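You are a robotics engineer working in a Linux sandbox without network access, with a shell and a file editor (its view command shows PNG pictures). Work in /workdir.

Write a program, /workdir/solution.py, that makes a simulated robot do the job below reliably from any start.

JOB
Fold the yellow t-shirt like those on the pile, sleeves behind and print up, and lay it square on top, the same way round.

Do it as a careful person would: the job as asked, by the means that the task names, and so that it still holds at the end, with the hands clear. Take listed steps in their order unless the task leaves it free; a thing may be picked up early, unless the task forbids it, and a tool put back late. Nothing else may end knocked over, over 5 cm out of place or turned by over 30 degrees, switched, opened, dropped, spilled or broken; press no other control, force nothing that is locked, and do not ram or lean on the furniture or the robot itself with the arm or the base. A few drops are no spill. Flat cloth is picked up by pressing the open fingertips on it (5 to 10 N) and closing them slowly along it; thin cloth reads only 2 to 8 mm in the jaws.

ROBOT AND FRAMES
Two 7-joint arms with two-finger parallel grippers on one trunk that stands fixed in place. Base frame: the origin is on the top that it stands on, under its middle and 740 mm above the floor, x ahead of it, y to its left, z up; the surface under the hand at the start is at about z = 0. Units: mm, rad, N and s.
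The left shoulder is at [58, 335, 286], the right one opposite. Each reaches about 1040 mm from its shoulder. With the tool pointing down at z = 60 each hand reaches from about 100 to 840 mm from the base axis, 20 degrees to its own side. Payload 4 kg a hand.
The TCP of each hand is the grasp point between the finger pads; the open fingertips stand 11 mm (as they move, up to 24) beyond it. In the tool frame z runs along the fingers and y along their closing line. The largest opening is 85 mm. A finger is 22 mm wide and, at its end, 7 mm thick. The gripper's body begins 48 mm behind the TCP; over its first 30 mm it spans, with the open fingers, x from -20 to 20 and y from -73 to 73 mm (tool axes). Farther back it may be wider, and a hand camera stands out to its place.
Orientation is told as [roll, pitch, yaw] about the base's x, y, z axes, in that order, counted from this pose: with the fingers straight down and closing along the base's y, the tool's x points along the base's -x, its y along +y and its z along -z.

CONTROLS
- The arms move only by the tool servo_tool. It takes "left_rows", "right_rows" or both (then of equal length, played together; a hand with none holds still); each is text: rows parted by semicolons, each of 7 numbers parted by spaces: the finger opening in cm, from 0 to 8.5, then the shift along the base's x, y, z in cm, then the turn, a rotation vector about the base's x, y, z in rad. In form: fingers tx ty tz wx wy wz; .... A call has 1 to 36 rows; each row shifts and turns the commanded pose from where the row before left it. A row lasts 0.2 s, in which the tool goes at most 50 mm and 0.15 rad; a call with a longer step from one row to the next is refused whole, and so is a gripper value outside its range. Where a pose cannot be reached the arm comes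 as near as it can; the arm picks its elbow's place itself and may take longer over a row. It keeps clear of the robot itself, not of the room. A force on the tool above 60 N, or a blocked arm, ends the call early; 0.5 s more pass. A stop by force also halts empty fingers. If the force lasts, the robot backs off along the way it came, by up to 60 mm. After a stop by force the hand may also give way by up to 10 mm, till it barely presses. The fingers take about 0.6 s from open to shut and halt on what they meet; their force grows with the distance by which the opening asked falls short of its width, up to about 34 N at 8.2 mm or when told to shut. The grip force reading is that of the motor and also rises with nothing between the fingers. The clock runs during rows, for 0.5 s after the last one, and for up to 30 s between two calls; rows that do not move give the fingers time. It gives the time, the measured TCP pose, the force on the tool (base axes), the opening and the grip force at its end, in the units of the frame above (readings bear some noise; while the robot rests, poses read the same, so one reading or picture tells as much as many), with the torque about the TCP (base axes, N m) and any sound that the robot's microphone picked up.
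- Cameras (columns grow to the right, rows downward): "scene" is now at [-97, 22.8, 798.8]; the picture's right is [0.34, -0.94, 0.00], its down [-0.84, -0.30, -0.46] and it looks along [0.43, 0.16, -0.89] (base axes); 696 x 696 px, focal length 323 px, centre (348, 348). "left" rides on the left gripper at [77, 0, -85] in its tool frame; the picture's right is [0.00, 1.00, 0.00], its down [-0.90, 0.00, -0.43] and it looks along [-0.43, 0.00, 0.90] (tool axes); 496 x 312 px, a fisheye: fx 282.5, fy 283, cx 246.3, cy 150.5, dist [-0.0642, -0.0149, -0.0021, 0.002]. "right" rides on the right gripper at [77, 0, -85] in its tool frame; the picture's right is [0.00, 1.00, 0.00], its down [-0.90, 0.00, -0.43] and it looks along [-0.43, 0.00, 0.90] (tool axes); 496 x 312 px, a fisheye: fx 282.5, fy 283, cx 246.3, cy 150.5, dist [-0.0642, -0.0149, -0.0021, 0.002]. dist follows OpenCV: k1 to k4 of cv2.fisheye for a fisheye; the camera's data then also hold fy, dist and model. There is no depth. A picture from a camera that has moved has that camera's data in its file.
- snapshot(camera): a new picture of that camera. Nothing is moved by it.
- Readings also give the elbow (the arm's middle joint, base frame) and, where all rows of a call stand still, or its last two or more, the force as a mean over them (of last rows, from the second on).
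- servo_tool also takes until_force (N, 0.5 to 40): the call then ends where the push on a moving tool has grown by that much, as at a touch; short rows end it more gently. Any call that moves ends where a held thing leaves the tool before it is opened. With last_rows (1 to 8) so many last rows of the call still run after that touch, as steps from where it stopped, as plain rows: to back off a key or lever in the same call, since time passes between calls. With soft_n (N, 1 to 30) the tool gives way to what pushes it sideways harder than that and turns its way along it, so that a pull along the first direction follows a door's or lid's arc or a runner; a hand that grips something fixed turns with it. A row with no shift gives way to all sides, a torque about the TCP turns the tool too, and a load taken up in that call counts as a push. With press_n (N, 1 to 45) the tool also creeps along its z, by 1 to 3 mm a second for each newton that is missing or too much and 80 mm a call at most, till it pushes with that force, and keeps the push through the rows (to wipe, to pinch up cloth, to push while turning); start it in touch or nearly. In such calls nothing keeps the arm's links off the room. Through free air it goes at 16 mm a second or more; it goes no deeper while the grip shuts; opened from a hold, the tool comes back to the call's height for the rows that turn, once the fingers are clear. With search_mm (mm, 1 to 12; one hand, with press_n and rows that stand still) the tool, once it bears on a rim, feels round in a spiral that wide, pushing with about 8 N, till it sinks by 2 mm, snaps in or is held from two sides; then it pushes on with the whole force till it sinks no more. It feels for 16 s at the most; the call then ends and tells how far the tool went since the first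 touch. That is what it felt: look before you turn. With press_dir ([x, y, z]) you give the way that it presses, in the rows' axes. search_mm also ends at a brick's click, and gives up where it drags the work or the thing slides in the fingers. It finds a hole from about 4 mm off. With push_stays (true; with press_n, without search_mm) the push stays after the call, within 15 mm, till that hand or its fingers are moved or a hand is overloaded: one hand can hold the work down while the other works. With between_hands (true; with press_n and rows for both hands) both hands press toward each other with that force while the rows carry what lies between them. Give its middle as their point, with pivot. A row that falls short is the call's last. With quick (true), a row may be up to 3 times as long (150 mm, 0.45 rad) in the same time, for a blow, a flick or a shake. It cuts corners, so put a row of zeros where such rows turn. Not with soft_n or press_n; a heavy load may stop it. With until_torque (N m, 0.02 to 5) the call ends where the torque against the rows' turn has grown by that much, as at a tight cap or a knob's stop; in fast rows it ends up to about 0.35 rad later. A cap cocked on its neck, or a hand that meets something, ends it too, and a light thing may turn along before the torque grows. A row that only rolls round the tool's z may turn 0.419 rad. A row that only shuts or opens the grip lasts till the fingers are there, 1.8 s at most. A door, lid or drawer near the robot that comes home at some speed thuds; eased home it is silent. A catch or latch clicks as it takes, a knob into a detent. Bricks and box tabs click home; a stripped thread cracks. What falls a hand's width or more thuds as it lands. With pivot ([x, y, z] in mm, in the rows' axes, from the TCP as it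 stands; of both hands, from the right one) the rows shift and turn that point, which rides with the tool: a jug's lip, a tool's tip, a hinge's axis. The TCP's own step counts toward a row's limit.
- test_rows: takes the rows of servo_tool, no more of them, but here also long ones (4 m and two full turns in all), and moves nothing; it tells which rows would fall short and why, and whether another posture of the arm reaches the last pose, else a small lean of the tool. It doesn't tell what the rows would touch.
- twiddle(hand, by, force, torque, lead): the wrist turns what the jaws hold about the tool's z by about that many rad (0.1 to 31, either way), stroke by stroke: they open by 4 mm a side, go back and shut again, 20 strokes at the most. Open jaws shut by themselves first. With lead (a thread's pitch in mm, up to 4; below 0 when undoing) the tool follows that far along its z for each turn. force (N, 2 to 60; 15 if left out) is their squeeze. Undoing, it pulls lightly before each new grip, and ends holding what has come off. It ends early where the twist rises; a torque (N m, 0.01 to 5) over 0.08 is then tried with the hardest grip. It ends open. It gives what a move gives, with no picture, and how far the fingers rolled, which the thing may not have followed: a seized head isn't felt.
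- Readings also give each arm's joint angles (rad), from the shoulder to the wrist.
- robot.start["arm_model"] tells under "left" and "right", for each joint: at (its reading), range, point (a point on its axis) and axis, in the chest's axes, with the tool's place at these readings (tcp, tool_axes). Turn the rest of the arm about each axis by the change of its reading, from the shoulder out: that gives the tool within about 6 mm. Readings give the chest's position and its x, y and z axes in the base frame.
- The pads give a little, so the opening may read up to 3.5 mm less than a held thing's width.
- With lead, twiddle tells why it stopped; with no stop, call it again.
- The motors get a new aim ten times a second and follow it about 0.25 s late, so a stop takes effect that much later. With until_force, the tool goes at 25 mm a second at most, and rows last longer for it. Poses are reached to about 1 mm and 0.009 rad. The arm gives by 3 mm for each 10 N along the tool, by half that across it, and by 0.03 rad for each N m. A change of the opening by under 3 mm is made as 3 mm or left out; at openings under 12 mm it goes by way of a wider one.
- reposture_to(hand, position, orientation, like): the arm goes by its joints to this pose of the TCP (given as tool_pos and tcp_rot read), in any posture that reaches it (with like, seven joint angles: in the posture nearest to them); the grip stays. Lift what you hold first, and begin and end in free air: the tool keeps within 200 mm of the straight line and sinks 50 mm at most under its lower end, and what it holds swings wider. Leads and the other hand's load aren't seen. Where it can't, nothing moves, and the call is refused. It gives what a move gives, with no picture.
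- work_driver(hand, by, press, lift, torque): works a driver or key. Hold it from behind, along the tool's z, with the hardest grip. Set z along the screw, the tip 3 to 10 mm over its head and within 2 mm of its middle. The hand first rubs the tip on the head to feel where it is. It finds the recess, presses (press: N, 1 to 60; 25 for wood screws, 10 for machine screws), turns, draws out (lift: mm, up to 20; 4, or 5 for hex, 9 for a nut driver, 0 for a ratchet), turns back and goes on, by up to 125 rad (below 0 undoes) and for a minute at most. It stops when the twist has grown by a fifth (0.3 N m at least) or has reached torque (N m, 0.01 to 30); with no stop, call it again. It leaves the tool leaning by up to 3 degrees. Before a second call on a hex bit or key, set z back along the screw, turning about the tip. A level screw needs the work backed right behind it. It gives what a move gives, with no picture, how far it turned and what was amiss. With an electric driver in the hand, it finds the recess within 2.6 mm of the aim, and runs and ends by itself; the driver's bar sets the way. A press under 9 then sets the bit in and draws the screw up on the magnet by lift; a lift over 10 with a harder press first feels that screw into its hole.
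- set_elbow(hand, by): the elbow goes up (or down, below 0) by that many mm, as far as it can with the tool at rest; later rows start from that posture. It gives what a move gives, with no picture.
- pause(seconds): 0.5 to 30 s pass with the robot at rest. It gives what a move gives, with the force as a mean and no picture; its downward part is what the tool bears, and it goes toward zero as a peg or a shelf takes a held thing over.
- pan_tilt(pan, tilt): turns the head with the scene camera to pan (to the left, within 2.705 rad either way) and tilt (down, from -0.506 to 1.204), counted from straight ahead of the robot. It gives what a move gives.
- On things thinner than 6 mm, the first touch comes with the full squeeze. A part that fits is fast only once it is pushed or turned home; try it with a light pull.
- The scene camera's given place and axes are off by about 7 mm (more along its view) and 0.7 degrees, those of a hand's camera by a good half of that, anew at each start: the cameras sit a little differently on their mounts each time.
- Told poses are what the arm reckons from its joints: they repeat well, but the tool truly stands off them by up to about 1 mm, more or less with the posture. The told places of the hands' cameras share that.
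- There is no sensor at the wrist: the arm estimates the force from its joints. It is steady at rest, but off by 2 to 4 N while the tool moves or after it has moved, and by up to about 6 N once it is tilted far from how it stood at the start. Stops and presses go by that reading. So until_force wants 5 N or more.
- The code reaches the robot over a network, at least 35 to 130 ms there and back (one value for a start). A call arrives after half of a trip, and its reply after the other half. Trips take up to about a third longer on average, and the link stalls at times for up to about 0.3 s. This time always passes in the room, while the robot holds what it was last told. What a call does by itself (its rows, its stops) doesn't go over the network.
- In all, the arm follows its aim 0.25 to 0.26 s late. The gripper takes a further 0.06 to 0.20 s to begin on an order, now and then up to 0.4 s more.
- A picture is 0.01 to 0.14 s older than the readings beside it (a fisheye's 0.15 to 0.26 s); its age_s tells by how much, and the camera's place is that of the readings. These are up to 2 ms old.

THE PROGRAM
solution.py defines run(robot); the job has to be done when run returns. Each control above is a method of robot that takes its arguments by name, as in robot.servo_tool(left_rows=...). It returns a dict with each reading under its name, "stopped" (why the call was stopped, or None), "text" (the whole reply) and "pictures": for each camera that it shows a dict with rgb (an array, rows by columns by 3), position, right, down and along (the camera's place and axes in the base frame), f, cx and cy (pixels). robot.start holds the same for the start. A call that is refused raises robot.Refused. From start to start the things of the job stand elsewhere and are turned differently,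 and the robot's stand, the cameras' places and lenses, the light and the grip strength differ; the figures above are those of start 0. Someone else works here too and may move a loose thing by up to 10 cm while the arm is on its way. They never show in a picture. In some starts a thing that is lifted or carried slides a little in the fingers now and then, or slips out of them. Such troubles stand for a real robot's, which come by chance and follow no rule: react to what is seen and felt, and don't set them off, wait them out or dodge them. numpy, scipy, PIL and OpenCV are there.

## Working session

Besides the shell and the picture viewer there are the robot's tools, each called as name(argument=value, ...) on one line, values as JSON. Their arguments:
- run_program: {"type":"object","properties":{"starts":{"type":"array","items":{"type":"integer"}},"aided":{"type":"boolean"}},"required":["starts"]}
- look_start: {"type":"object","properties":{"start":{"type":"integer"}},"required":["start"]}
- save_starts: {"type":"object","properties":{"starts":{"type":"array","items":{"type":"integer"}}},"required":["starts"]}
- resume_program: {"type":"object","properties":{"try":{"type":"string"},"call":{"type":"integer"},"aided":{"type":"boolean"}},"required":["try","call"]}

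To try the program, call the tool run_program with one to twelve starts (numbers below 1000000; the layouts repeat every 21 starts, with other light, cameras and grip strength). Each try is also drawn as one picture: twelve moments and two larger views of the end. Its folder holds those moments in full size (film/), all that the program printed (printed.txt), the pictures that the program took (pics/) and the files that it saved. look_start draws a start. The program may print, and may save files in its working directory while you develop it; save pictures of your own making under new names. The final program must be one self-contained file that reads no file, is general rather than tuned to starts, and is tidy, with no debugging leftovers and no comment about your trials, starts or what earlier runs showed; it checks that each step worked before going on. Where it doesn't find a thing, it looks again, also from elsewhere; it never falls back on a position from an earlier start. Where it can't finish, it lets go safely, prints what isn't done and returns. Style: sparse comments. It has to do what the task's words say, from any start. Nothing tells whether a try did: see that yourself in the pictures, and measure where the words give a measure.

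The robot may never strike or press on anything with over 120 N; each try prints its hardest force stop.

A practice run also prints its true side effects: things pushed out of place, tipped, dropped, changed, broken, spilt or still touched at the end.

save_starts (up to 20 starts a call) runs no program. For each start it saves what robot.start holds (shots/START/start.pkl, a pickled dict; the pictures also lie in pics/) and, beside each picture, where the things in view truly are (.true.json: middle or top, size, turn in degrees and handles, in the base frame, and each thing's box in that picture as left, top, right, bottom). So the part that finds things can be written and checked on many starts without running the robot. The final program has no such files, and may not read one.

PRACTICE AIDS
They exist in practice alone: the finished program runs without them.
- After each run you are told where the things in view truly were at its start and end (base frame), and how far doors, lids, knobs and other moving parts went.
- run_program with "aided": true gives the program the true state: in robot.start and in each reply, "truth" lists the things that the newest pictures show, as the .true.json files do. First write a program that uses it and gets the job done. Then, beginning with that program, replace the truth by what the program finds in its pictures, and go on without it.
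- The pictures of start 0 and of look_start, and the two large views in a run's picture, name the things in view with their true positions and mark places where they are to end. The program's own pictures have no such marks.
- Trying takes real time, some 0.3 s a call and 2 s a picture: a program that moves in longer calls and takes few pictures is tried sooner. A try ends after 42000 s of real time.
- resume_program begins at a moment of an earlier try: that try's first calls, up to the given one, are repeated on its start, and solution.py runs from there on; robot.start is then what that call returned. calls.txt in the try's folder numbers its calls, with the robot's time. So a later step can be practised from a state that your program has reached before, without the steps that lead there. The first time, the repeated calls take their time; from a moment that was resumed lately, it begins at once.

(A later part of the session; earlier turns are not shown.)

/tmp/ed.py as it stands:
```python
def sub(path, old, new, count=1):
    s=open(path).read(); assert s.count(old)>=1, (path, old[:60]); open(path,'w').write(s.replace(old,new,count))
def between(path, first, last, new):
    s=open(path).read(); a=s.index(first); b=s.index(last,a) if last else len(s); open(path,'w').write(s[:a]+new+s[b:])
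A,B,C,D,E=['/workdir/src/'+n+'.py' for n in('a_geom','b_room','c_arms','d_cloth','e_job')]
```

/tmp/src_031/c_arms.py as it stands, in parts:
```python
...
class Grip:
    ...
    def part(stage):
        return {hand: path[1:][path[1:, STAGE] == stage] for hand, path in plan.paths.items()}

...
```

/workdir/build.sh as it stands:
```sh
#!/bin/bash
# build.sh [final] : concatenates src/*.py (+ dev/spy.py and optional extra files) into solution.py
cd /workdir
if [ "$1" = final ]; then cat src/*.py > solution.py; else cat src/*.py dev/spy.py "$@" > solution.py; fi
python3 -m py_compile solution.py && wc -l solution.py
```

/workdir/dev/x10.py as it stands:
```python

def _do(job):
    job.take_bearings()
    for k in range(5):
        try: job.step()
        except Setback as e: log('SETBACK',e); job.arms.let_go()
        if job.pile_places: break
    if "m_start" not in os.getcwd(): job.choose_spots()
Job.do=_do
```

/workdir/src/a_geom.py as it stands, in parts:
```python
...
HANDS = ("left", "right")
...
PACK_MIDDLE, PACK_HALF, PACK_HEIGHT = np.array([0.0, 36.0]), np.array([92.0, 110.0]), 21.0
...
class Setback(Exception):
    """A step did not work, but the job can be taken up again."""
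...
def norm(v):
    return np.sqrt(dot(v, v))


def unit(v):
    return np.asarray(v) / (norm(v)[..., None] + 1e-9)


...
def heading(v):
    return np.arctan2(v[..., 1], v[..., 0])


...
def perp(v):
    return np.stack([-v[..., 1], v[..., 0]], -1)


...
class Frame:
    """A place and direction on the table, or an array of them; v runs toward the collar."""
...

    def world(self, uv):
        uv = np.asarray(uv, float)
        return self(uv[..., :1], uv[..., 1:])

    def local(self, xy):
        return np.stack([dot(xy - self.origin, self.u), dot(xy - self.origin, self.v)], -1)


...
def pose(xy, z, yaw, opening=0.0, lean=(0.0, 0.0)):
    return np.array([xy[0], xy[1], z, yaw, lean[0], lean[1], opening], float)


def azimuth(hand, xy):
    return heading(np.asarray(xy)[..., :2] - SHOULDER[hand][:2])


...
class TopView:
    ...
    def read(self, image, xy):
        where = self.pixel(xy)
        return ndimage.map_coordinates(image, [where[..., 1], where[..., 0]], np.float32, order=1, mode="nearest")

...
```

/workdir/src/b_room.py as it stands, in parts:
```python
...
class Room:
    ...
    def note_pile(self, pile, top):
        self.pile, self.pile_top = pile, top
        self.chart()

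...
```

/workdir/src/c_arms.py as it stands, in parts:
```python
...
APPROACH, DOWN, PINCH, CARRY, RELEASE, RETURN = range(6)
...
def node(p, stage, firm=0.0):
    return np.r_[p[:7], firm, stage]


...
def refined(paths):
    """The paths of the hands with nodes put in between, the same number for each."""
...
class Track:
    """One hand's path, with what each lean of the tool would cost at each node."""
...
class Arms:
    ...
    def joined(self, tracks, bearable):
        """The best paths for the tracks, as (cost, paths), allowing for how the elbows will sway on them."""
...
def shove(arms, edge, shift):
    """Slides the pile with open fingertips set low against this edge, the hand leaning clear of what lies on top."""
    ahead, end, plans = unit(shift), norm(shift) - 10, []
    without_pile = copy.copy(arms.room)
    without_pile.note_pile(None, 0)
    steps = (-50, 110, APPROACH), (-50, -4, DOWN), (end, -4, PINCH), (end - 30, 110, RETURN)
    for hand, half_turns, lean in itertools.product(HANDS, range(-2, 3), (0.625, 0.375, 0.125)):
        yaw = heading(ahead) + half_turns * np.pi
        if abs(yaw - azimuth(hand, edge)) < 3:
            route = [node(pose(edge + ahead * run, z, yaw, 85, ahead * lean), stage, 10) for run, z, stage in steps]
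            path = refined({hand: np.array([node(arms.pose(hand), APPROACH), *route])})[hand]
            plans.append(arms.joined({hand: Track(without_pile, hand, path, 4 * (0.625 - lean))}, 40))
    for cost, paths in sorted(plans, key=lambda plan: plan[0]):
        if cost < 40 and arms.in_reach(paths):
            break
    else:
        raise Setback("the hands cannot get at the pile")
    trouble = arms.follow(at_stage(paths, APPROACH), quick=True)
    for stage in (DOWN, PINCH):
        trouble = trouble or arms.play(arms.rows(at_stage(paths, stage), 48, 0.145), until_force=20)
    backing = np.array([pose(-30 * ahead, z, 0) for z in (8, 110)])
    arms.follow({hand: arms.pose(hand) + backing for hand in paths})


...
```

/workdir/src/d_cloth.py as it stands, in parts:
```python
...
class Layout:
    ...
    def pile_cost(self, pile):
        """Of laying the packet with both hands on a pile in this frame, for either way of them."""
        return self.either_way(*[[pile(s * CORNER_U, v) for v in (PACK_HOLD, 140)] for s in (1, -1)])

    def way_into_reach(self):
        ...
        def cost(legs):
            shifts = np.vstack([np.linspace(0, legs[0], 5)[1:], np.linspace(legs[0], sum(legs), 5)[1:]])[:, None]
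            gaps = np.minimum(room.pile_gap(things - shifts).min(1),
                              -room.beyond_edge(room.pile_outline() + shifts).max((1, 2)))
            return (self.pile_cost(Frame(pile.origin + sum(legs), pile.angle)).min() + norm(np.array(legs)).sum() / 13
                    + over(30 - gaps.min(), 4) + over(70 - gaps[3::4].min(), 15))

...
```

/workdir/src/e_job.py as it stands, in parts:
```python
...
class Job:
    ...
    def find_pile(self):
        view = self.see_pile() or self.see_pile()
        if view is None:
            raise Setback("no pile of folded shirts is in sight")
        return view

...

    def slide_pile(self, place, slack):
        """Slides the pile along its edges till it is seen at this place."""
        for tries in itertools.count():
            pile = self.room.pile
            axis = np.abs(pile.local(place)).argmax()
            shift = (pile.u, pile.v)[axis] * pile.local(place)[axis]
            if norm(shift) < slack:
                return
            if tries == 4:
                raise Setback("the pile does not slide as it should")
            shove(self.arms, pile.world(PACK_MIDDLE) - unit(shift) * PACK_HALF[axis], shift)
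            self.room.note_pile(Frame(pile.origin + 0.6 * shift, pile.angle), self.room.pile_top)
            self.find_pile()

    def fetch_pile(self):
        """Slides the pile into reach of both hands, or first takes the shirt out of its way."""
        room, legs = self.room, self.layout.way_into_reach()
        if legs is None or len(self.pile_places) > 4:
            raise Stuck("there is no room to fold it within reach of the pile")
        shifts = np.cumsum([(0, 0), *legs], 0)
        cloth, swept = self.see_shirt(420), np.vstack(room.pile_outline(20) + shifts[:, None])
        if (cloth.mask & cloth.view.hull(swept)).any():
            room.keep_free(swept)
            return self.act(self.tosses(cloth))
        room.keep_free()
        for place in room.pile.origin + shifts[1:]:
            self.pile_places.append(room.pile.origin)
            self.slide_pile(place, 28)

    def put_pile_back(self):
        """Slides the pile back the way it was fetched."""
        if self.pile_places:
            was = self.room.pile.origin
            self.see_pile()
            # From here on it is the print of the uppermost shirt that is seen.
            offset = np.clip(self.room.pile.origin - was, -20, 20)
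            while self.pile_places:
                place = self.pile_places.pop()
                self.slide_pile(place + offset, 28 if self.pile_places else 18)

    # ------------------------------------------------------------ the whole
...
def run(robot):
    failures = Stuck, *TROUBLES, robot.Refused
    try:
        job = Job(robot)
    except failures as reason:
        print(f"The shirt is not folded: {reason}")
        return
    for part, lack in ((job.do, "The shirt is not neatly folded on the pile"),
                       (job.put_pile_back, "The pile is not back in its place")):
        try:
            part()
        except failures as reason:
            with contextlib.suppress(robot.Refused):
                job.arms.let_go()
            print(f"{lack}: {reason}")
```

```bash
cd /workdir && grep -v 'test:' /tmp/m_start8/log.txt | cut -c1-160 | grep -A22 'SHOVE' | head -24; echo; grep -v 'test:' /tmp/m_start8/log.txt | cut -c1-160 | tail -12; grep -n -B8 -A2 ROWWARN dev/sim.py | cut -c1-260
```

```text
== SHOVE [ -39.5 -549. ] [208.4 -25.6] call 43
  [45] t=52.9 (13) 10q r:[ -89 -543  117] y-1.1 q7 -0.1 l[ 0.5 -0. ] el133 w85.0 F0 
  [46] t=54.2 (13) 4 r:[ -81 -544    1] y-1.1 q7 0.2 l[ 0.5 -0.1] el146 w85.0 F0 
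  ROWWARN right wall -18 joint 11 clash 0 [  98.9 -566.     0.8   -3.3    0.5   -0.1   85. ]
  ROWWARN right wall -25 joint 118 clash 0 [ 106.6 -566.9    0.3   -3.3    0.4   -0.1   85. ]
  ROWWARN right wall -31 joint 124 clash 0 [ 114.2 -567.9   -0.2   -3.3    0.4   -0.    85. ]
  ROWWARN right wall -36 joint 128 clash 0 [ 121.9 -568.8   -0.8   -3.3    0.3   -0.    85. ]
  ROWWARN right wall -37 joint 128 clash 0 [ 129.6 -569.7   -1.3   -3.3    0.3   -0.    85. ]
  ROWWARN right wall -38 joint 124 clash 0 [ 137.2 -570.7   -1.8   -3.3    0.2   -0.    85. ]
  ROWWARN right wall -38 joint 117 clash 0 [ 144.9 -571.6   -2.3   -3.3    0.2   -0.    85. ]
  ROWWARN right wall -39 joint 10 clash 0 [ 152.6 -572.6   -2.8   -3.3    0.1   -0.    85. ]
  [47] t=57.7 (13) 15 r:[ 168 -574   -4] y-2.1 q7 -1.0 l[-0.  0.] el94 w85.0 F0 
  [48] t=59.4 (13) 6 r:[ 138 -571  106] y-2.0 q7 -1.5 l[-0.  0.] el102 w85.0 F0 
shoved: None
  [49] t=62.1 (13) 11q r:[ 358 -581  200] y-0.0 q7 0.2 l[-0. -0.] el43 w85.0 F0 
  [50] repos right q3 0.51 -> 0.00 
  [52] t=65.2 (13) 5q r:[ 194 -578  255] y0.0 q7 -0.1 l[ 0.1 -0.2] el24 w85.0 F0 
  [54] t=66.7 (14) 5q r:[ 128 -476  255] y0.0 q7 -0.1 l[0. 0.] el38 w85.0 F0 
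  [56] t=68.0 (14) 4q r:[ 358 -581  200] y-0.0 q7 -0.0 l[-0.  0.] el7 w85.0 F0 
PILE [  69.8 -562.1] 353.5 match 0.37 r 89.7
== SHOVE [ -39.5 -549.6] [208.5 -23.8] call 56
  [58] t=70.5 (15) 10q r:[ -89 -544  117] y-1.1 q7 -0.1 l[ 0.5 -0. ] el134 w85.0 F0 
  [59] t=71.8 (15) 4 r:[ -81 -545    1] y-1.1 q7 0.2 l[ 0.5 -0.1] el147 w85.0 F0 
  ROWWARN right wall -18 joint 11 clash 0 [  99.  -565.4    0.8   -3.3    0.5   -0.1   85. ]

  [91] t=118.0 (19) 5q r:[ 194 -576  255] y0.0 q7 -0.1 l[ 0.1 -0.2] el24 w85.0 F0 
  [93] t=119.5 (20) 5q r:[ 128 -476  255] y0.0 q7 -0.1 l[-0. -0.] el38 w85.0 F0 
  [95] t=120.8 (20) 4q r:[ 358 -581  200] y0.0 q7 -0.0 l[0. 0.] el7 w85.0 F0 
PILE [  69.8 -562.1] 353.5 match 0.37 r 89.6
!! step Setback the pile does not slide as it should
SETBACK the pile does not slide as it should
== BACK call 95 [array([  33.9, -558. ])] [  34.  -558.1] 6.169738905799955
  [97] t=122.5 (21) 6q r:[  -1 -562  255] y0.0 q7 -0.1 l[ 0. -0.] el42 w85.0 F0 
  [99] t=123.8 (21) 4q r:[  41 -470  255] y-0.0 q7 -0.1 l[0.  0.2] el44 w85.0 F0 
  [101] t=125.5 (21) 6q r:[ 358 -581  200] y0.0 q7 -0.0 l[0. 0.] el9 w85.0 F0 
PILE [  69.7 -562.4] 353.0 match 0.37 r 89.8
DONE t 125.5 real 22
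74-            if s.held and any(rows[h][i][0]>0 for h in s.held if h in rows): s.let()
75-            for h in rows:
76-                r=rows[h][i]; q=3 if k.get('quick') else 1
77-                assert 0<=r[0]<=8.5 and norm(r[1:4])<=5*q and norm(r[4:])<=.15*q,r
78-                p0=s.a.pose(h); s.s[h+'_tool_pos']=list(np.array(s.s[h+'_tool_pos'])+np.array(r[1:4])*10)
79-                s.s[h+'_tcp_rot']=list((Rot.from_rotvec(r[4:])*Rot.from_euler('xyz',s.s[h+'_tcp_rot'])).as_euler('xyz'))
80-                p=s.a.pose(h); q=s.ik(h,s.a.joints(h)); bl=s.a.balls(h)
81-                w=s.room.intrusion(bl); j=joint_cost(h,p,bl)+99*((q<s.a.chains[h].limits[:,0])|(q>s.a.chains[h].limits[:,1])).any(); cl=clash_cost(bl,s.a.balls(OTHER[h]),BALL_RADII)
82:                if w>15 or j>9 or cl>9: log(f'  ROWWARN {h} wall {w:.0f} joint {j:.0f} clash {cl:.0f}',p)
83-                if r[0]==0 and h not in s.held and norm(s.pts-p[:2]).min()<10 and p[2]<70: s.held[h]=p[:2]; s.zmax=0
84-                if h in s.held: s.zmax=max(s.zmax,p[2]); s.travel=p[:2]-p0[:2]
```

```bash
cd /workdir && cat > /tmp/e36.py <<'EOF'
exec(open('/tmp/ed.py').read())
between(C,'    steps = (-50, 110, APPROACH)','    for cost, paths in sorted(plans','''    steps = [(-50, 110, APPROACH), (-50, -4, DOWN), *((run, -4, PINCH) for run in np.linspace(-15, end, 7)),
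             (end - 30, 110, RETURN)]
    leans = (0.625, 0), (0.375, 0), (0, 0), (0, 0.16), (0, -0.16)
    for hand, half_turns, (forward, aside) in itertools.product(HANDS, range(-2, 3), leans):
        yaw, lean = heading(ahead) + half_turns * np.pi, ahead * forward + perp(ahead) * aside
        if abs(yaw - azimuth(hand, edge)) < 3:
            route = [node(pose(edge + ahead * run, z, yaw, 85, lean), stage, 10) for run, z, stage in steps]
            path = refined({hand: np.array([node(arms.pose(hand), APPROACH), *route])})[hand]
            plans.append(arms.joined({hand: Track(without_pile, hand, path, 4 * (0.625 - forward))}, 40))
''')
sub(E,"for part, lack in ((job.do","for work, lack in ((job.do")
sub(E,"            part()\n","            work()\n")
EOF
python3 /tmp/e36.py; awk 'length>120' src/*.py
./build.sh dev/x10.py && timeout 300 python3 dev/sim.py 8; grep -v 'test:' /tmp/m_start8/log.txt | cut -c1-200 | grep -A9 'SHOVE\|Trace' | head -11
```

```text
2037 solution.py
== SHOVE [ -39.5 -549. ] [208.4 -25.6] call 43
  [45] t=52.9 (14) 10q r:[ -89 -543  116] y-1.1 q7 -0.9 l[0.  0.1] el68 w85.0 F0 
  [46] t=54.2 (14) 4 r:[ -90 -543    4] y-1.1 q7 -0.6 l[0.  0.2] el84 w85.0 F0 
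  [47] t=56.1 (14) 7 r:[ 158 -573    4] y-2.1 q7 -1.3 l[0.  0.2] el79 w85.0 F0 
  [48] t=57.4 (14) 4 r:[ 128 -570  114] y-2.0 q7 -1.6 l[0.  0.2] el68 w85.0 F0 
shoved: None
  [49] t=59.9 (14) 10q r:[ 358 -581  200] y-0.0 q7 0.1 l[ 0. -0.] el7 w85.0 F0 
  [51] t=61.4 (14) 5q r:[ 194 -578  255] y0.0 q7 -0.1 l[ 0.1 -0.2] el38 w85.0 F0 
  [53] t=62.9 (15) 5q r:[ 128 -476  255] y-0.0 q7 -0.2 l[0. 0.] el59 w85.0 F0 
  [55] t=64.2 (15) 4q r:[ 358 -581  200] y0.0 q7 0.0 l[ 0. -0.] el6 w85.0 F0 
--
```

run_program(starts=[8,29], aided=true)

```text
start 8: the program ran to its end; ended at 264 s after 136 calls; force stops 0; side effects: none; picture: runs/033_start8/film.png
truly, at the start (base frame, mm): yellow souvenir t-shirt middle [226.0, -253.0, 26.0], its own corners (two of the hem, then the upper outer ends) [[242.0, -263.0, 1.0], [219.0, -200.0, 1.0], [204.0, -161.0, 5.0], [278.0, -337.0, 1.0]], the middle of its top edge [246.0, -140.0, 1.0], 24% lying open; cord bracelet bundle middle [520.0, -560.0, 17.0], turned -84.0 degrees; cord bracelet bundle middle [520.0, -720.0, 17.0], turned -98.0 degrees
truly, at the end (base frame, mm): yellow souvenir t-shirt middle [393.0, -180.0, 18.0], its own corners (two of the hem, then the upper outer ends) [[413.0, -185.0, 2.0], [273.0, -78.0, 2.0], [305.0, -53.0, 1.0], [501.0, -374.0, 1.0]], the middle of its top edge [429.0, -154.0, 31.0], 34% lying open; cord bracelet bundle middle [520.0, -560.0, 17.0], turned -84.0 degrees; cord bracelet bundle middle [520.0, -720.0, 17.0], turned -98.0 degrees; folded yellow t-shirt middle [68.0, -545.0, 31.0], turned -94.0 degrees; folded yellow t-shirt middle [76.0, -539.0, 10.0], turned -92.0 degrees

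start 29: the program ran to its end; ended at 239 s after 128 calls; force stops 0; side effects: none; picture: runs/033_start29/film.png
truly, at the start (base frame, mm): yellow souvenir t-shirt middle [226.0, -253.0, 26.0], its own corners (two of the hem, then the upper outer ends) [[242.0, -263.0, 1.0], [219.0, -200.0, 1.0], [204.0, -161.0, 5.0], [278.0, -337.0, 1.0]], the middle of its top edge [246.0, -140.0, 1.0], 24% lying open; cord bracelet bundle middle [520.0, -560.0, 17.0], turned -84.0 degrees; cord bracelet bundle middle [520.0, -720.0, 17.0], turned -98.0 degrees
truly, at the end (base frame, mm): yellow souvenir t-shirt middle [218.0, -337.0, 22.0], its own corners (two of the hem, then the upper outer ends) [[234.0, -342.0, 1.0], [209.0, -281.0, 1.0], [196.0, -242.0, 6.0], [268.0, -420.0, 1.0]], the middle of its top edge [240.0, -220.0, 1.0], 25% lying open; cord bracelet bundle middle [520.0, -560.0, 17.0], turned -84.0 degrees; cord bracelet bundle middle [520.0, -720.0, 17.0], turned -98.0 degrees; folded yellow t-shirt middle [76.0, -540.0, 31.0], turned -95.0 degrees; folded yellow t-shirt middle [94.0, -544.0, 10.0], turned -94.0 degrees
```

```bash
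cd /workdir; for s in 8 29; do echo "#### $s"; grep -v 'test:' runs/033_start$s/log.txt | grep -v ' 255\] \| 305\] \| 200\] \|^SPOT' | cut -c1-190; done
```

```text
#### 8
  [2] repos left q3 0.95 -> 0.07 
  [6] t=10.8 (9) 4q r:[ 132 -581  254] y0.6 q7 0.4 l[ 0.1 -0.2] el54 w85.2 F3 
  [8] t=13.2 (11) 4q r:[ 359 -582  201] y0.0 q7 0.0 l[ 0. -0.] el1 w85.2 F2 
PILE [  77.5 -537.3] 345.5 match 0.49 r 89.3 off [-7.2 31.2] -1.5
   true top [71.0, -543.0, 31.0] -106.0 low [67.0, -551.0, 10.0] -109.0
ROOM [338.  72. 822. 572.] [0 1 0 0] shift [12.5  0.   0. ] home [419.2 178.1] [ 358.3 -581.2] cpu 1.8
PILE [  70.6 -546.9] 343.0 match 0.63 r 90.2 off [ 3.8 35.2] 1.0
   true top [71.0, -543.0, 31.0] -106.0 low [67.0, -551.0, 10.0] -109.0
CHOSEN cpu 1 False pile cost [ 72.8 111.4]
WAY [array([143.4, -43.9]), array([ 35.1, 114.8])] cpu 0.5
SHIRT 03_shirt call 18 t=28.1 centre [ 223.9 -246.6] area 38 up False [[242, -263, 1], [219, -200, 1], [204, -161, 5], [278, -337, 1]] [246, -140, 1] 73.0
== t1 call 18 
LAY 0.9:[ 508. -382.]@120 1.1:[ 508. -322.]@135 1.1:[368.  78.]@-75
PLAN call 19 cpu 0.1 r [ 289.5 -345. ] -> [ 508. -382.] maxlean 0.25 costs 1.0 [1]
  [20] t=30.5 (29) 6q r:[ 301 -359   91] y0.8 q7 0.7 l[0. 0.] el29 w36.8 F1 
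  [21] t=31.7 (33) 3 r:[ 298 -363    8] y0.8 q7 0.2 l[-0.1 -0.1] el21 w36.8 F1 
  [22] t=34.2 (56) 10p r:[ 287 -349    4] y0.8 q7 0.2 l[-0.1 -0.1] el17 w4.4 F9 
  [23] t=37.4 (82) 13 r:[ 250 -298  492] y0.5 q7 0.7 l[0.1 0. ] el43 w4.0 F1 
  [24] t=40.2 (102) 11 r:[257  42 494] y-0.4 q7 -0.7 l[0.1 0.1] el85 w4.0 F1 
  [25] t=45.0 (138) 17 r:[ 503 -382   12] y0.8 q7 0.1 l[0.1 0. ] el112 w4.0 F1 
  [26] t=46.5 (147) 5 r:[ 521 -415  103] y0.9 q7 0.3 l[ 0.2 -0. ] el119 w24.0 F2 
  [27] t=49.1 (149) 6q r:[ 359 -581  199] y-0.0 q7 -0.2 l[0. 0.] el59 w85.2 F2 
  [28] repos right q3 -0.53 -> -0.01 
CHOSEN cpu 1 False pile cost [ 72.8 111.4]
WAY [array([143.4, -43.9]), array([ 35.1, 114.8])] cpu 0.6
SHIRT 04_shirt call 33 t=59.2 centre [ 392.1 -187.4] area 53 up False [[413, -185, 2], [273, -78, 2], [305, -53, 1], [501, -374, 1]] [429, -154, 31] 67.0
== SHOVE [ -34.6 -514.7] [143.4 -43.9] call 33
  [35] t=64.7 (164) 15q r:[ -83 -501  118] y2.0 q7 2.2 l[0.1 0.1] el46 w85.2 F2 
  [36] t=69.9 (167) 4 r:[ -77 -501    5] y1.9 q7 2.5 l[0.1 0.1] el56 w85.2 F3 
  [37] t=78.1 (178) 10 r:[ 103 -557    4] y1.1 q7 1.8 l[0.  0.2] el74 w85.2 F4 
  [38] t=79.5 (179) 4 r:[  74 -549  114] y1.2 q7 1.5 l[0.  0.2] el58 w85.2 F2 
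shoved: None
  [39] t=82.3 (181) 10q r:[ 359 -582  199] y0.0 q7 0.2 l[-0.  0.] el63 w85.2 F1 
  [40] repos right q3 0.68 -> 0.06 
  [44] t=89.3 (187) 4q r:[ 115 -460  256] y-0.0 q7 -0.1 l[-0.1  0.2] el24 w85.2 F1 
PILE [ 238.2 -565. ] 357.0 match 0.52 r 90.0 off [ 1.9 34.7] 0.0
   true top [237.0, -563.0, 31.0] -93.0 low [217.0, -564.0, 10.0] -93.0
== SHOVE [ 233.4 -656.8] [ 5.1 98. ] call 46
  [48] t=94.6 (192) 4q r:[ 230 -707  116] y-0.5 q7 -0.2 l[-0.   0.5] el39 w85.2 F2 
  [49] t=100.6 (196) 4 r:[ 233 -699    0] y-0.5 q7 -0.1 l[0.  0.5] el41 w85.2 F0 
  [50] t=106.7 (203) 7 r:[ 238 -561    2] y-0.7 q7 -0.1 l[0.  0.5] el34 w85.2 F4 
  [51] t=108.1 (204) 4 r:[ 236 -591  111] y-0.6 q7 -0.2 l[0.  0.5] el36 w85.2 F2 
shoved: None
  [54] t=111.8 (207) 5q r:[ 239 -507  254] y0.0 q7 -0.0 l[ 0.2 -0.2] el15 w85.2 F1 
  [58] t=115.5 (211) 4q r:[ 359 -581  199] y0.0 q7 0.0 l[-0.  0.] el1 w85.2 F2 
PILE [ 245.8 -468.6] 358.5 match 0.53 r 90.0 off [ 0.4 30.1] -0.5
   true top [240.0, -468.0, 31.0] -92.0 low [222.0, -469.0, 10.0] -92.0
CHOSEN cpu 81 True pile cost [24.5 81.5]
== BACK call 104 [array([  36.2, -536.4]), array([ 202.2, -563.1])] [ 209.9 -467.6] 6.257005368399671
  [106] t=202.2 (345) 4q r:[ 245 -538  256] y-0.0 q7 0.0 l[0. 0.] el7 w85.2 F1 
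PILE [ 244.9 -469.1] 359.0 match 0.53 r 90.0 off [ 1. 31.] -1.0
   true top [240.0, -468.0, 31.0] -92.0 low [222.0, -469.0, 10.0] -92.0
== SHOVE [ 246.5 -377.1] [ -1.7 -95.5] call 110
  [112] t=210.9 (353) 8q l:[ 249 -325  117] y-0.3 q7 0.4 l[-0.  -0.6] el72 w85.2 F3 
  [113] t=216.9 (356) 4 l:[ 246 -335    1] y-0.3 q7 0.4 l[-0.  -0.6] el78 w85.2 F2 
  [114] t=222.8 (363) 7 l:[ 245 -470    7] y-0.2 q7 0.4 l[-0.  -0.6] el54 w86.0 F8 
  [115] t=224.2 (364) 4 l:[ 245 -440  112] y-0.3 q7 0.4 l[-0.  -0.6] el50 w85.2 F2 
shoved: None
  [122] t=234.1 (372) 6q r:[ 185 -493  256] y0.0 q7 -0.0 l[ 0. -0.] el17 w85.2 F1 
  [124] t=235.8 (374) 4q r:[ 359 -582  199] y-0.0 q7 0.0 l[-0. -0.] el3 w85.2 F2 
PILE [ 241.9 -557.7] 355.5 match 0.46 r 88.8 off [-2.6 31.3] 0.5
   true top [237.0, -560.0, 31.0] -94.0 low [220.0, -553.0, 10.0] -93.0
== SHOVE [ 351.5 -566.4] [-171.1   13.5] call 124
  [126] t=238.2 (376) 4q r:[ 401 -570  115] y0.5 q7 0.3 l[-0.4  0. ] el22 w85.2 F1 
  [127] t=243.4 (379) 4 r:[ 393 -570    0] y0.5 q7 0.3 l[-0.4  0. ] el22 w85.2 F2 
  [128] t=252.3 (391) 7 r:[ 183 -553    2] y1.0 q7 0.3 l[-0.5  0. ] el2 w85.6 F4 
  [129] t=253.7 (392) 4 r:[ 213 -555  111] y0.9 q7 0.4 l[-0.5  0. ] el12 w85.2 F2 
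shoved: None
  [130] t=255.9 (393) 4q r:[ 358 -581  199] y-0.0 q7 0.0 l[-0.  0.] el4 w85.2 F2 
  [136] t=263.5 (400) 6q r:[ 356 -581  201] y0.0 q7 0.0 l[-0. -0.] el5 w85.2 F1 
PILE [  68.2 -548.8] 355.5 match 0.72 r 90.0 off [ 3.8 35.5] 0.5
   true top [68.0, -545.0, 31.0] -94.0 low [76.0, -539.0, 10.0] -92.0
DONE t 263.5 real 400
#### 29
  [8] repos right q3 -0.31 -> 0.02 
PILE [  71.7 -541.4] 344.0 match 0.46 r 91.0 off [-1.7 35.7] -0.0
   true top [71.0, -543.0, 31.0] -106.0 low [67.0, -551.0, 10.0] -109.0
ROOM [356.6  86.4 826.4 572.9] [0 1 0 0] shift [ 15.  -22.5   0. ] home [442.2 252.5] [ 358.3 -581.2] cpu 1.8
  [14] t=19.7 (18) 4q r:[  45 -463  256] y0.0 q7 -0.1 l[0.  0.3] el53 w85.2 F1 
PILE [  73.3 -540.8] 344.0 match 0.55 r 91.0 off [-2.7 34.4] -0.0
   true top [71.0, -543.0, 31.0] -106.0 low [67.0, -551.0, 10.0] -109.0
CHOSEN cpu 1 False pile cost [ 78.7 107.3]
WAY [array([144.2, -41.3]), array([24.8, 86.5])] cpu 0.6
SHIRT 03_shirt call 20 t=29.9 centre [ 225.1 -248.8] area 37 up False [[242, -263, 1], [219, -200, 1], [204, -161, 5], [278, -337, 1]] [246, -140, 1] 73.0
== SHOVE [ -32.4 -510.5] [144.2 -41.3] call 20
  [22] t=34.7 (32) 16q r:[ -81 -496  118] y2.0 q7 2.2 l[0.1 0.1] el44 w85.2 F2 
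  [23] t=39.8 (35) 5 r:[ -72 -500    5] y2.0 q7 2.7 l[0.3 0.1] el51 w85.2 F2 
  [24] t=48.3 (47) 12 r:[ 110 -551    6] y1.1 q7 1.6 l[-0.1  0.2] el99 w85.2 F5 
  [25] t=49.7 (48) 4 r:[  82 -543  115] y1.2 q7 1.4 l[-0.1  0.2] el82 w85.2 F2 
shoved: None
  [27] repos right q3 0.93 -> 0.05 
  [31] t=61.1 (57) 4q r:[  99 -454  256] y-0.0 q7 -0.1 l[-0.1  0.2] el38 w85.2 F1 
PILE [ 246.5 -558.6] 356.5 match 0.49 r 91.0 off [-4.5 35.8] -0.5
   true top [246.0, -563.0, 31.0] -94.0 low [227.0, -564.0, 10.0] -93.0
== SHOVE [ 240.9 -650.4] [ 4.3 70.2] call 33
  [35] t=66.7 (62) 4q r:[ 239 -699  115] y-0.5 q7 -0.2 l[0.  0.5] el43 w85.2 F1 
  [36] t=72.6 (66) 4 r:[ 237 -693    1] y-0.5 q7 -0.1 l[0.  0.5] el45 w85.2 F3 
  [37] t=77.6 (72) 7 r:[ 246 -583    1] y-0.7 q7 -0.1 l[0.  0.5] el40 w85.2 F5 
  [38] t=79.1 (73) 4 r:[ 243 -612  111] y-0.6 q7 -0.2 l[0.  0.5] el41 w85.2 F2 
shoved: None
  [41] t=82.4 (76) 5q r:[ 247 -516  254] y-0.0 q7 -0.0 l[ 0.2 -0.2] el21 w85.2 F2 
PILE [ 251.6 -484.4] 357.5 match 0.47 r 91.2 off [-5.7 35.6] -0.5
   true top [251.0, -490.0, 31.0] -93.0 low [234.0, -492.0, 10.0] -93.0
CHOSEN cpu 90 True pile cost [23.2 82.3]
== BACK call 98 [array([  38.7, -530.9]), array([ 210.6, -556.4])] [ 215.6 -482.8] 6.239552075879728
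PILE [ 252.6 -486.4] 357.5 match 0.47 r 91.2 off [-3.6 34.5] -0.5
   true top [251.0, -490.0, 31.0] -93.0 low [234.0, -492.0, 10.0] -93.0
== SHOVE [ 256.6 -394.5] [ -3.2 -73.6] call 102
  [104] t=186.8 (234) 9q l:[ 258 -346  117] y-0.3 q7 0.6 l[-0.  -0.6] el55 w85.2 F1 
  [105] t=192.8 (255) 4 l:[ 258 -352    2] y-0.3 q7 0.7 l[-0.  -0.6] el78 w85.2 F1 
  [106] t=197.9 (306) 7 l:[ 253 -466    4] y-0.3 q7 0.6 l[-0.  -0.6] el40 w85.9 F7 
  [107] t=199.2 (314) 4 l:[ 254 -435  111] y-0.3 q7 0.6 l[-0.  -0.6] el36 w85.2 F3 
shoved: None
  [108] t=202.4 (316) 9q l:[444 251 201] y0.0 q7 0.1 l[-0.  0.] el27 w85.2 F1 
  [109] repos left q3 0.34 -> 0.03 
PILE [ 249.3 -549.9] 355.0 match 0.48 r 91.2 off [-6.2 35.2] 0.0
   true top [248.0, -556.0, 31.0] -95.0 low [232.0, -554.0, 10.0] -94.0
== SHOVE [ 358.9 -559.5] [-173.6   15.2] call 115
  [117] t=214.0 (328) 4q r:[ 408 -564  116] y0.5 q7 0.3 l[-0.4  0. ] el12 w85.2 F3 
  [118] t=219.2 (330) 4 r:[ 399 -563   -1] y0.5 q7 0.3 l[-0.4  0. ] el12 w85.2 F2 
  [119] t=228.2 (343) 7 r:[ 192 -546    6] y0.9 q7 0.3 l[-0.5  0. ] el6 w88.0 F18 
  [120] t=229.1 (344) 4 r:[ 217 -547   53] y0.9 q7 0.3 l[-0.5  0. ] el2 w85.2 F1 STOPPED stopped in row 3 (right hand): the held thing left the tool; the commanded pose is now the measured o
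shoved: None
  [121] t=230.9 (345) 2 r:[ 218 -548  143] y0.9 q7 0.4 l[-0.5  0. ] el4 w85.2 F3 
  [128] t=239.3 (356) 4q r:[ 359 -581  199] y0.0 q7 0.0 l[-0. -0.] el2 w85.2 F4 
PILE [  78.7 -536.7] 357.0 match 0.53 r 90.0 off [-3.4 33.5] -2.0
   true top [76.0, -540.0, 31.0] -95.0 low [94.0, -544.0, 10.0] -94.0
DONE t 239.3 real 356
```

View /workdir/runs/033_start8/film.png

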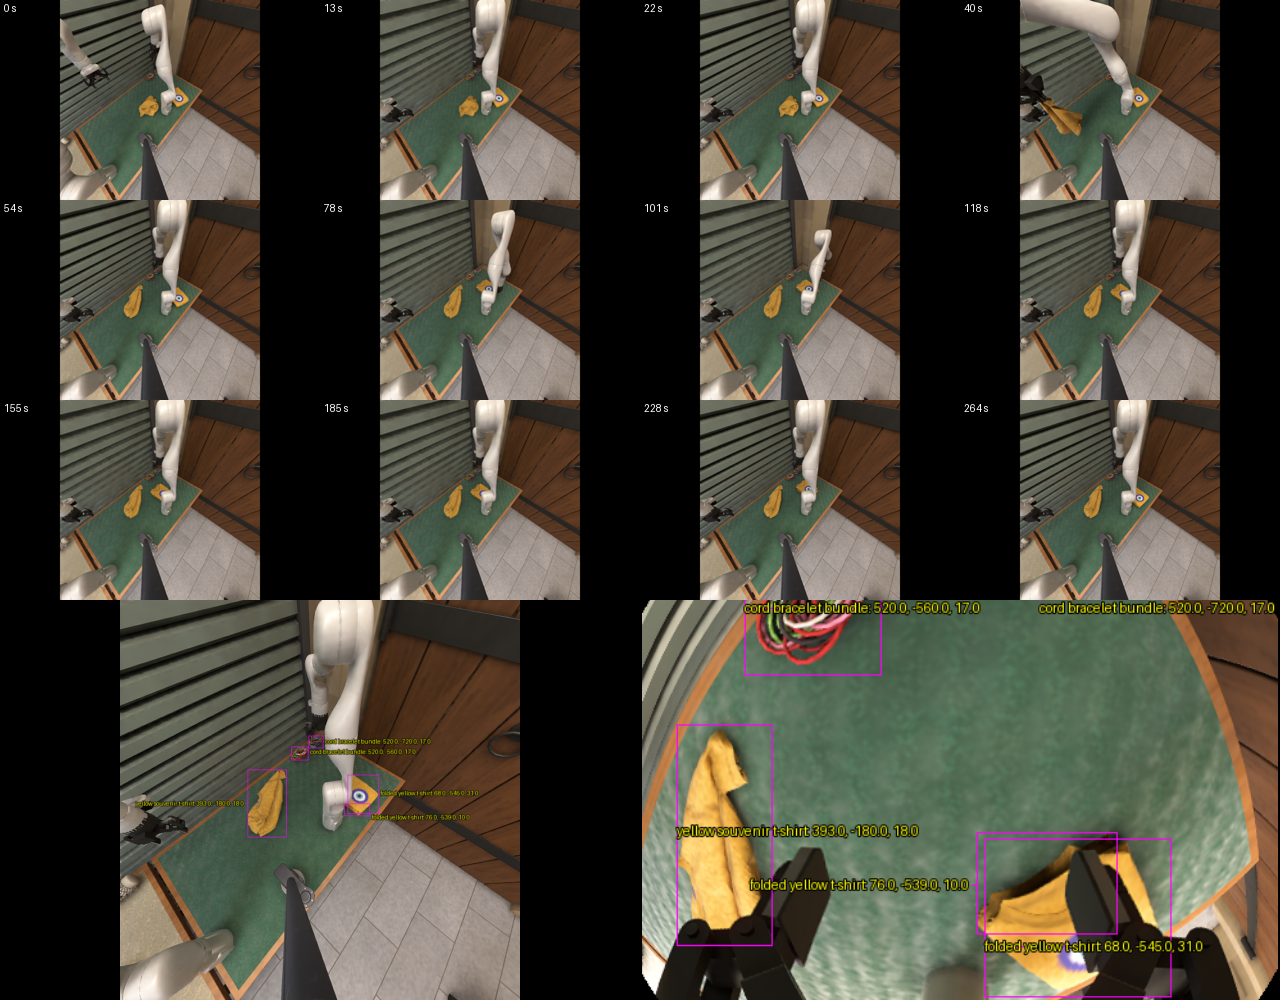

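```bash
cd /workdir && cat > /tmp/e37.py <<'EOF'
exec(open('/tmp/ed.py').read())
sub(C,"(-50, -4, DOWN), *((run, -4, PINCH)","(-50, -10, DOWN), *((run, -10, PINCH)")
sub(C,"leans = (0.625, 0), (0.375, 0), (0, 0), (0, 0.16), (0, -0.16)","leans = (0.5, 0), (0.3, 0), (0, 0), (0, 0.11), (0, -0.11)")
sub(C,"4 * (0.625 - forward)","4 * (0.5 - forward)")
sub(C,"yaw, 85, lean), stage, 10)","yaw, 85, lean), stage, 40)")
between(E,'    def slide_pile(','    def fetch_pile','''    def slide_pile(self, goal, slack):
        """Slides the pile along the axes of this frame till it is seen to lie in it."""
        for tries in itertools.count():
            middle = self.room.pile.world(PACK_MIDDLE)
            lacking = PACK_MIDDLE - goal.local(middle)
            axis = np.abs(lacking).argmax()
            shift = (goal.u, goal.v)[axis] * lacking[axis]
            if norm(shift) < slack:
                return
            if tries == 4:
                raise Setback("the pile does not slide as it should")
            shove(self.arms, middle - unit(shift) * PACK_HALF[axis], shift)
            self.room.note_pile(self.room.pile.shifted(0.6 * shift), self.room.pile_top)
            self.find_pile()

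''')
sub(E,'''        for place in room.pile.origin + shifts[1:]:
            self.pile_places.append(room.pile.origin)
            self.slide_pile(place, 28)
''','''        places = [room.pile.shifted(shift) for shift in shifts]
        for place, goal in zip(places, places[1:]):
            self.pile_places.append(place)
            self.slide_pile(goal, 25)
''')
sub(E,'''                place = self.pile_places.pop()
                self.slide_pile(place + offset, 28 if self.pile_places else 18)
''','''                self.slide_pile(self.pile_places.pop().shifted(offset), 20)
''')
sub(A,'''    def world(self, uv):''','''    def shifted(self, by):
        return Frame(self.origin + by, self.angle)

    def world(self, uv):''')
sub(D,"self.pile_cost(Frame(pile.origin + sum(legs), pile.angle))","self.pile_cost(pile.shifted(sum(legs)))")
EOF
python3 /tmp/e37.py; awk 'length>120' src/*.py; sed -i '/choose_spots/d' dev/x10.py
./build.sh dev/x10.py && timeout 300 python3 dev/sim.py 8; grep -v 'test:' /tmp/m_start8/log.txt | cut -c1-200 | grep -A9 'SHOVE\|Trace' | head -8
```

```text
2040 solution.py
== SHOVE [ -39.5 -549. ] [208.4 -25.6] call 43
  [45] t=53.9 (14) 15q r:[ -89 -543  116] y2.1 q7 2.1 l[0.  0.1] el28 w85.0 F0 
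  [46] t=55.2 (14) 4 r:[ -90 -543   -5] y2.1 q7 2.2 l[-0.   0.1] el33 w85.0 F0 
  [47] t=57.1 (14) 7 r:[ 158 -573   -5] y1.1 q7 1.6 l[-0.   0.1] el35 w85.0 F0 
  [48] t=58.4 (14) 4 r:[ 128 -570  105] y1.2 q7 1.4 l[-0.   0.1] el37 w85.0 F0 
shoved: None
  [49] t=60.7 (14) 9q r:[ 358 -581  200] y0.0 q7 0.2 l[-0. -0.] el37 w85.0 F0 
  [50] repos right q3 0.45 -> 0.00 
```

run_program(starts=[8,29,50], aided=true)

```text
start 8: the program ran to its end; ended at 178 s after 88 calls; force stops 0; side effects: none; picture: runs/034_start8/film.png
truly, at the start (base frame, mm): yellow souvenir t-shirt middle [226.0, -253.0, 26.0], its own corners (two of the hem, then the upper outer ends) [[242.0, -263.0, 1.0], [219.0, -200.0, 1.0], [204.0, -161.0, 5.0], [278.0, -337.0, 1.0]], the middle of its top edge [246.0, -140.0, 1.0], 24% lying open; cord bracelet bundle middle [520.0, -560.0, 17.0], turned -84.0 degrees; cord bracelet bundle middle [520.0, -720.0, 17.0], turned -98.0 degrees
truly, at the end (base frame, mm): yellow souvenir t-shirt middle [225.0, -299.0, 22.0], its own corners (two of the hem, then the upper outer ends) [[240.0, -278.0, 1.0], [227.0, -215.0, 1.0], [223.0, -175.0, 8.0], [248.0, -442.0, 1.0]], the middle of its top edge [297.0, -235.0, 4.0], 29% lying open; cord bracelet bundle middle [520.0, -560.0, 17.0], turned -84.0 degrees; cord bracelet bundle middle [520.0, -720.0, 17.0], turned -98.0 degrees; folded yellow t-shirt middle [72.0, -549.0, 31.0], turned -107.0 degrees; folded yellow t-shirt middle [69.0, -551.0, 10.0], turned -108.0 degrees

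start 29: the program ran to its end; ended at 178 s after 87 calls; force stops 0; side effects: none; picture: runs/034_start29/film.png
truly, at the start (base frame, mm): yellow souvenir t-shirt middle [226.0, -253.0, 26.0], its own corners (two of the hem, then the upper outer ends) [[242.0, -263.0, 1.0], [219.0, -200.0, 1.0], [204.0, -161.0, 5.0], [278.0, -337.0, 1.0]], the middle of its top edge [246.0, -140.0, 1.0], 24% lying open; cord bracelet bundle middle [520.0, -560.0, 17.0], turned -84.0 degrees; cord bracelet bundle middle [520.0, -720.0, 17.0], turned -98.0 degrees
truly, at the end (base frame, mm): yellow souvenir t-shirt middle [226.0, -300.0, 21.0], its own corners (two of the hem, then the upper outer ends) [[240.0, -276.0, 1.0], [226.0, -213.0, 1.0], [221.0, -173.0, 8.0], [249.0, -448.0, 1.0]], the middle of its top edge [304.0, -239.0, 4.0], 29% lying open; cord bracelet bundle middle [520.0, -560.0, 17.0], turned -84.0 degrees; cord bracelet bundle middle [520.0, -720.0, 17.0], turned -98.0 degrees; folded yellow t-shirt middle [72.0, -547.0, 31.0], turned -107.0 degrees; folded yellow t-shirt middle [70.0, -547.0, 10.0], turned -108.0 degrees

start 50: the program ran to its end; ended at 237 s after 110 calls; force stops 0; side effects: none; picture: runs/034_start50/film.png
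truly, at the start (base frame, mm): yellow souvenir t-shirt middle [226.0, -253.0, 26.0], its own corners (two of the hem, then the upper outer ends) [[242.0, -263.0, 1.0], [219.0, -200.0, 1.0], [204.0, -161.0, 5.0], [278.0, -337.0, 1.0]], the middle of its top edge [246.0, -140.0, 1.0], 24% lying open; cord bracelet bundle middle [520.0, -560.0, 17.0], turned -84.0 degrees; cord bracelet bundle middle [520.0, -720.0, 17.0], turned -98.0 degrees; folded yellow t-shirt middle [71.0, -543.0, 31.0], turned -106.0 degrees
truly, at the end (base frame, mm): yellow souvenir t-shirt middle [382.0, -160.0, 15.0], its own corners (two of the hem, then the upper outer ends) [[363.0, -147.0, 1.0], [246.0, -15.0, 2.0], [309.0, 33.0, 15.0], [490.0, -350.0, 1.0]], the middle of its top edge [482.0, -121.0, 2.0], 47% lying open; cord bracelet bundle middle [520.0, -560.0, 17.0], turned -84.0 degrees; cord bracelet bundle middle [520.0, -720.0, 17.0], turned -98.0 degrees; folded yellow t-shirt middle [72.0, -549.0, 31.0], turned -107.0 degrees; folded yellow t-shirt middle [69.0, -548.0, 10.0], turned -108.0 degrees
```

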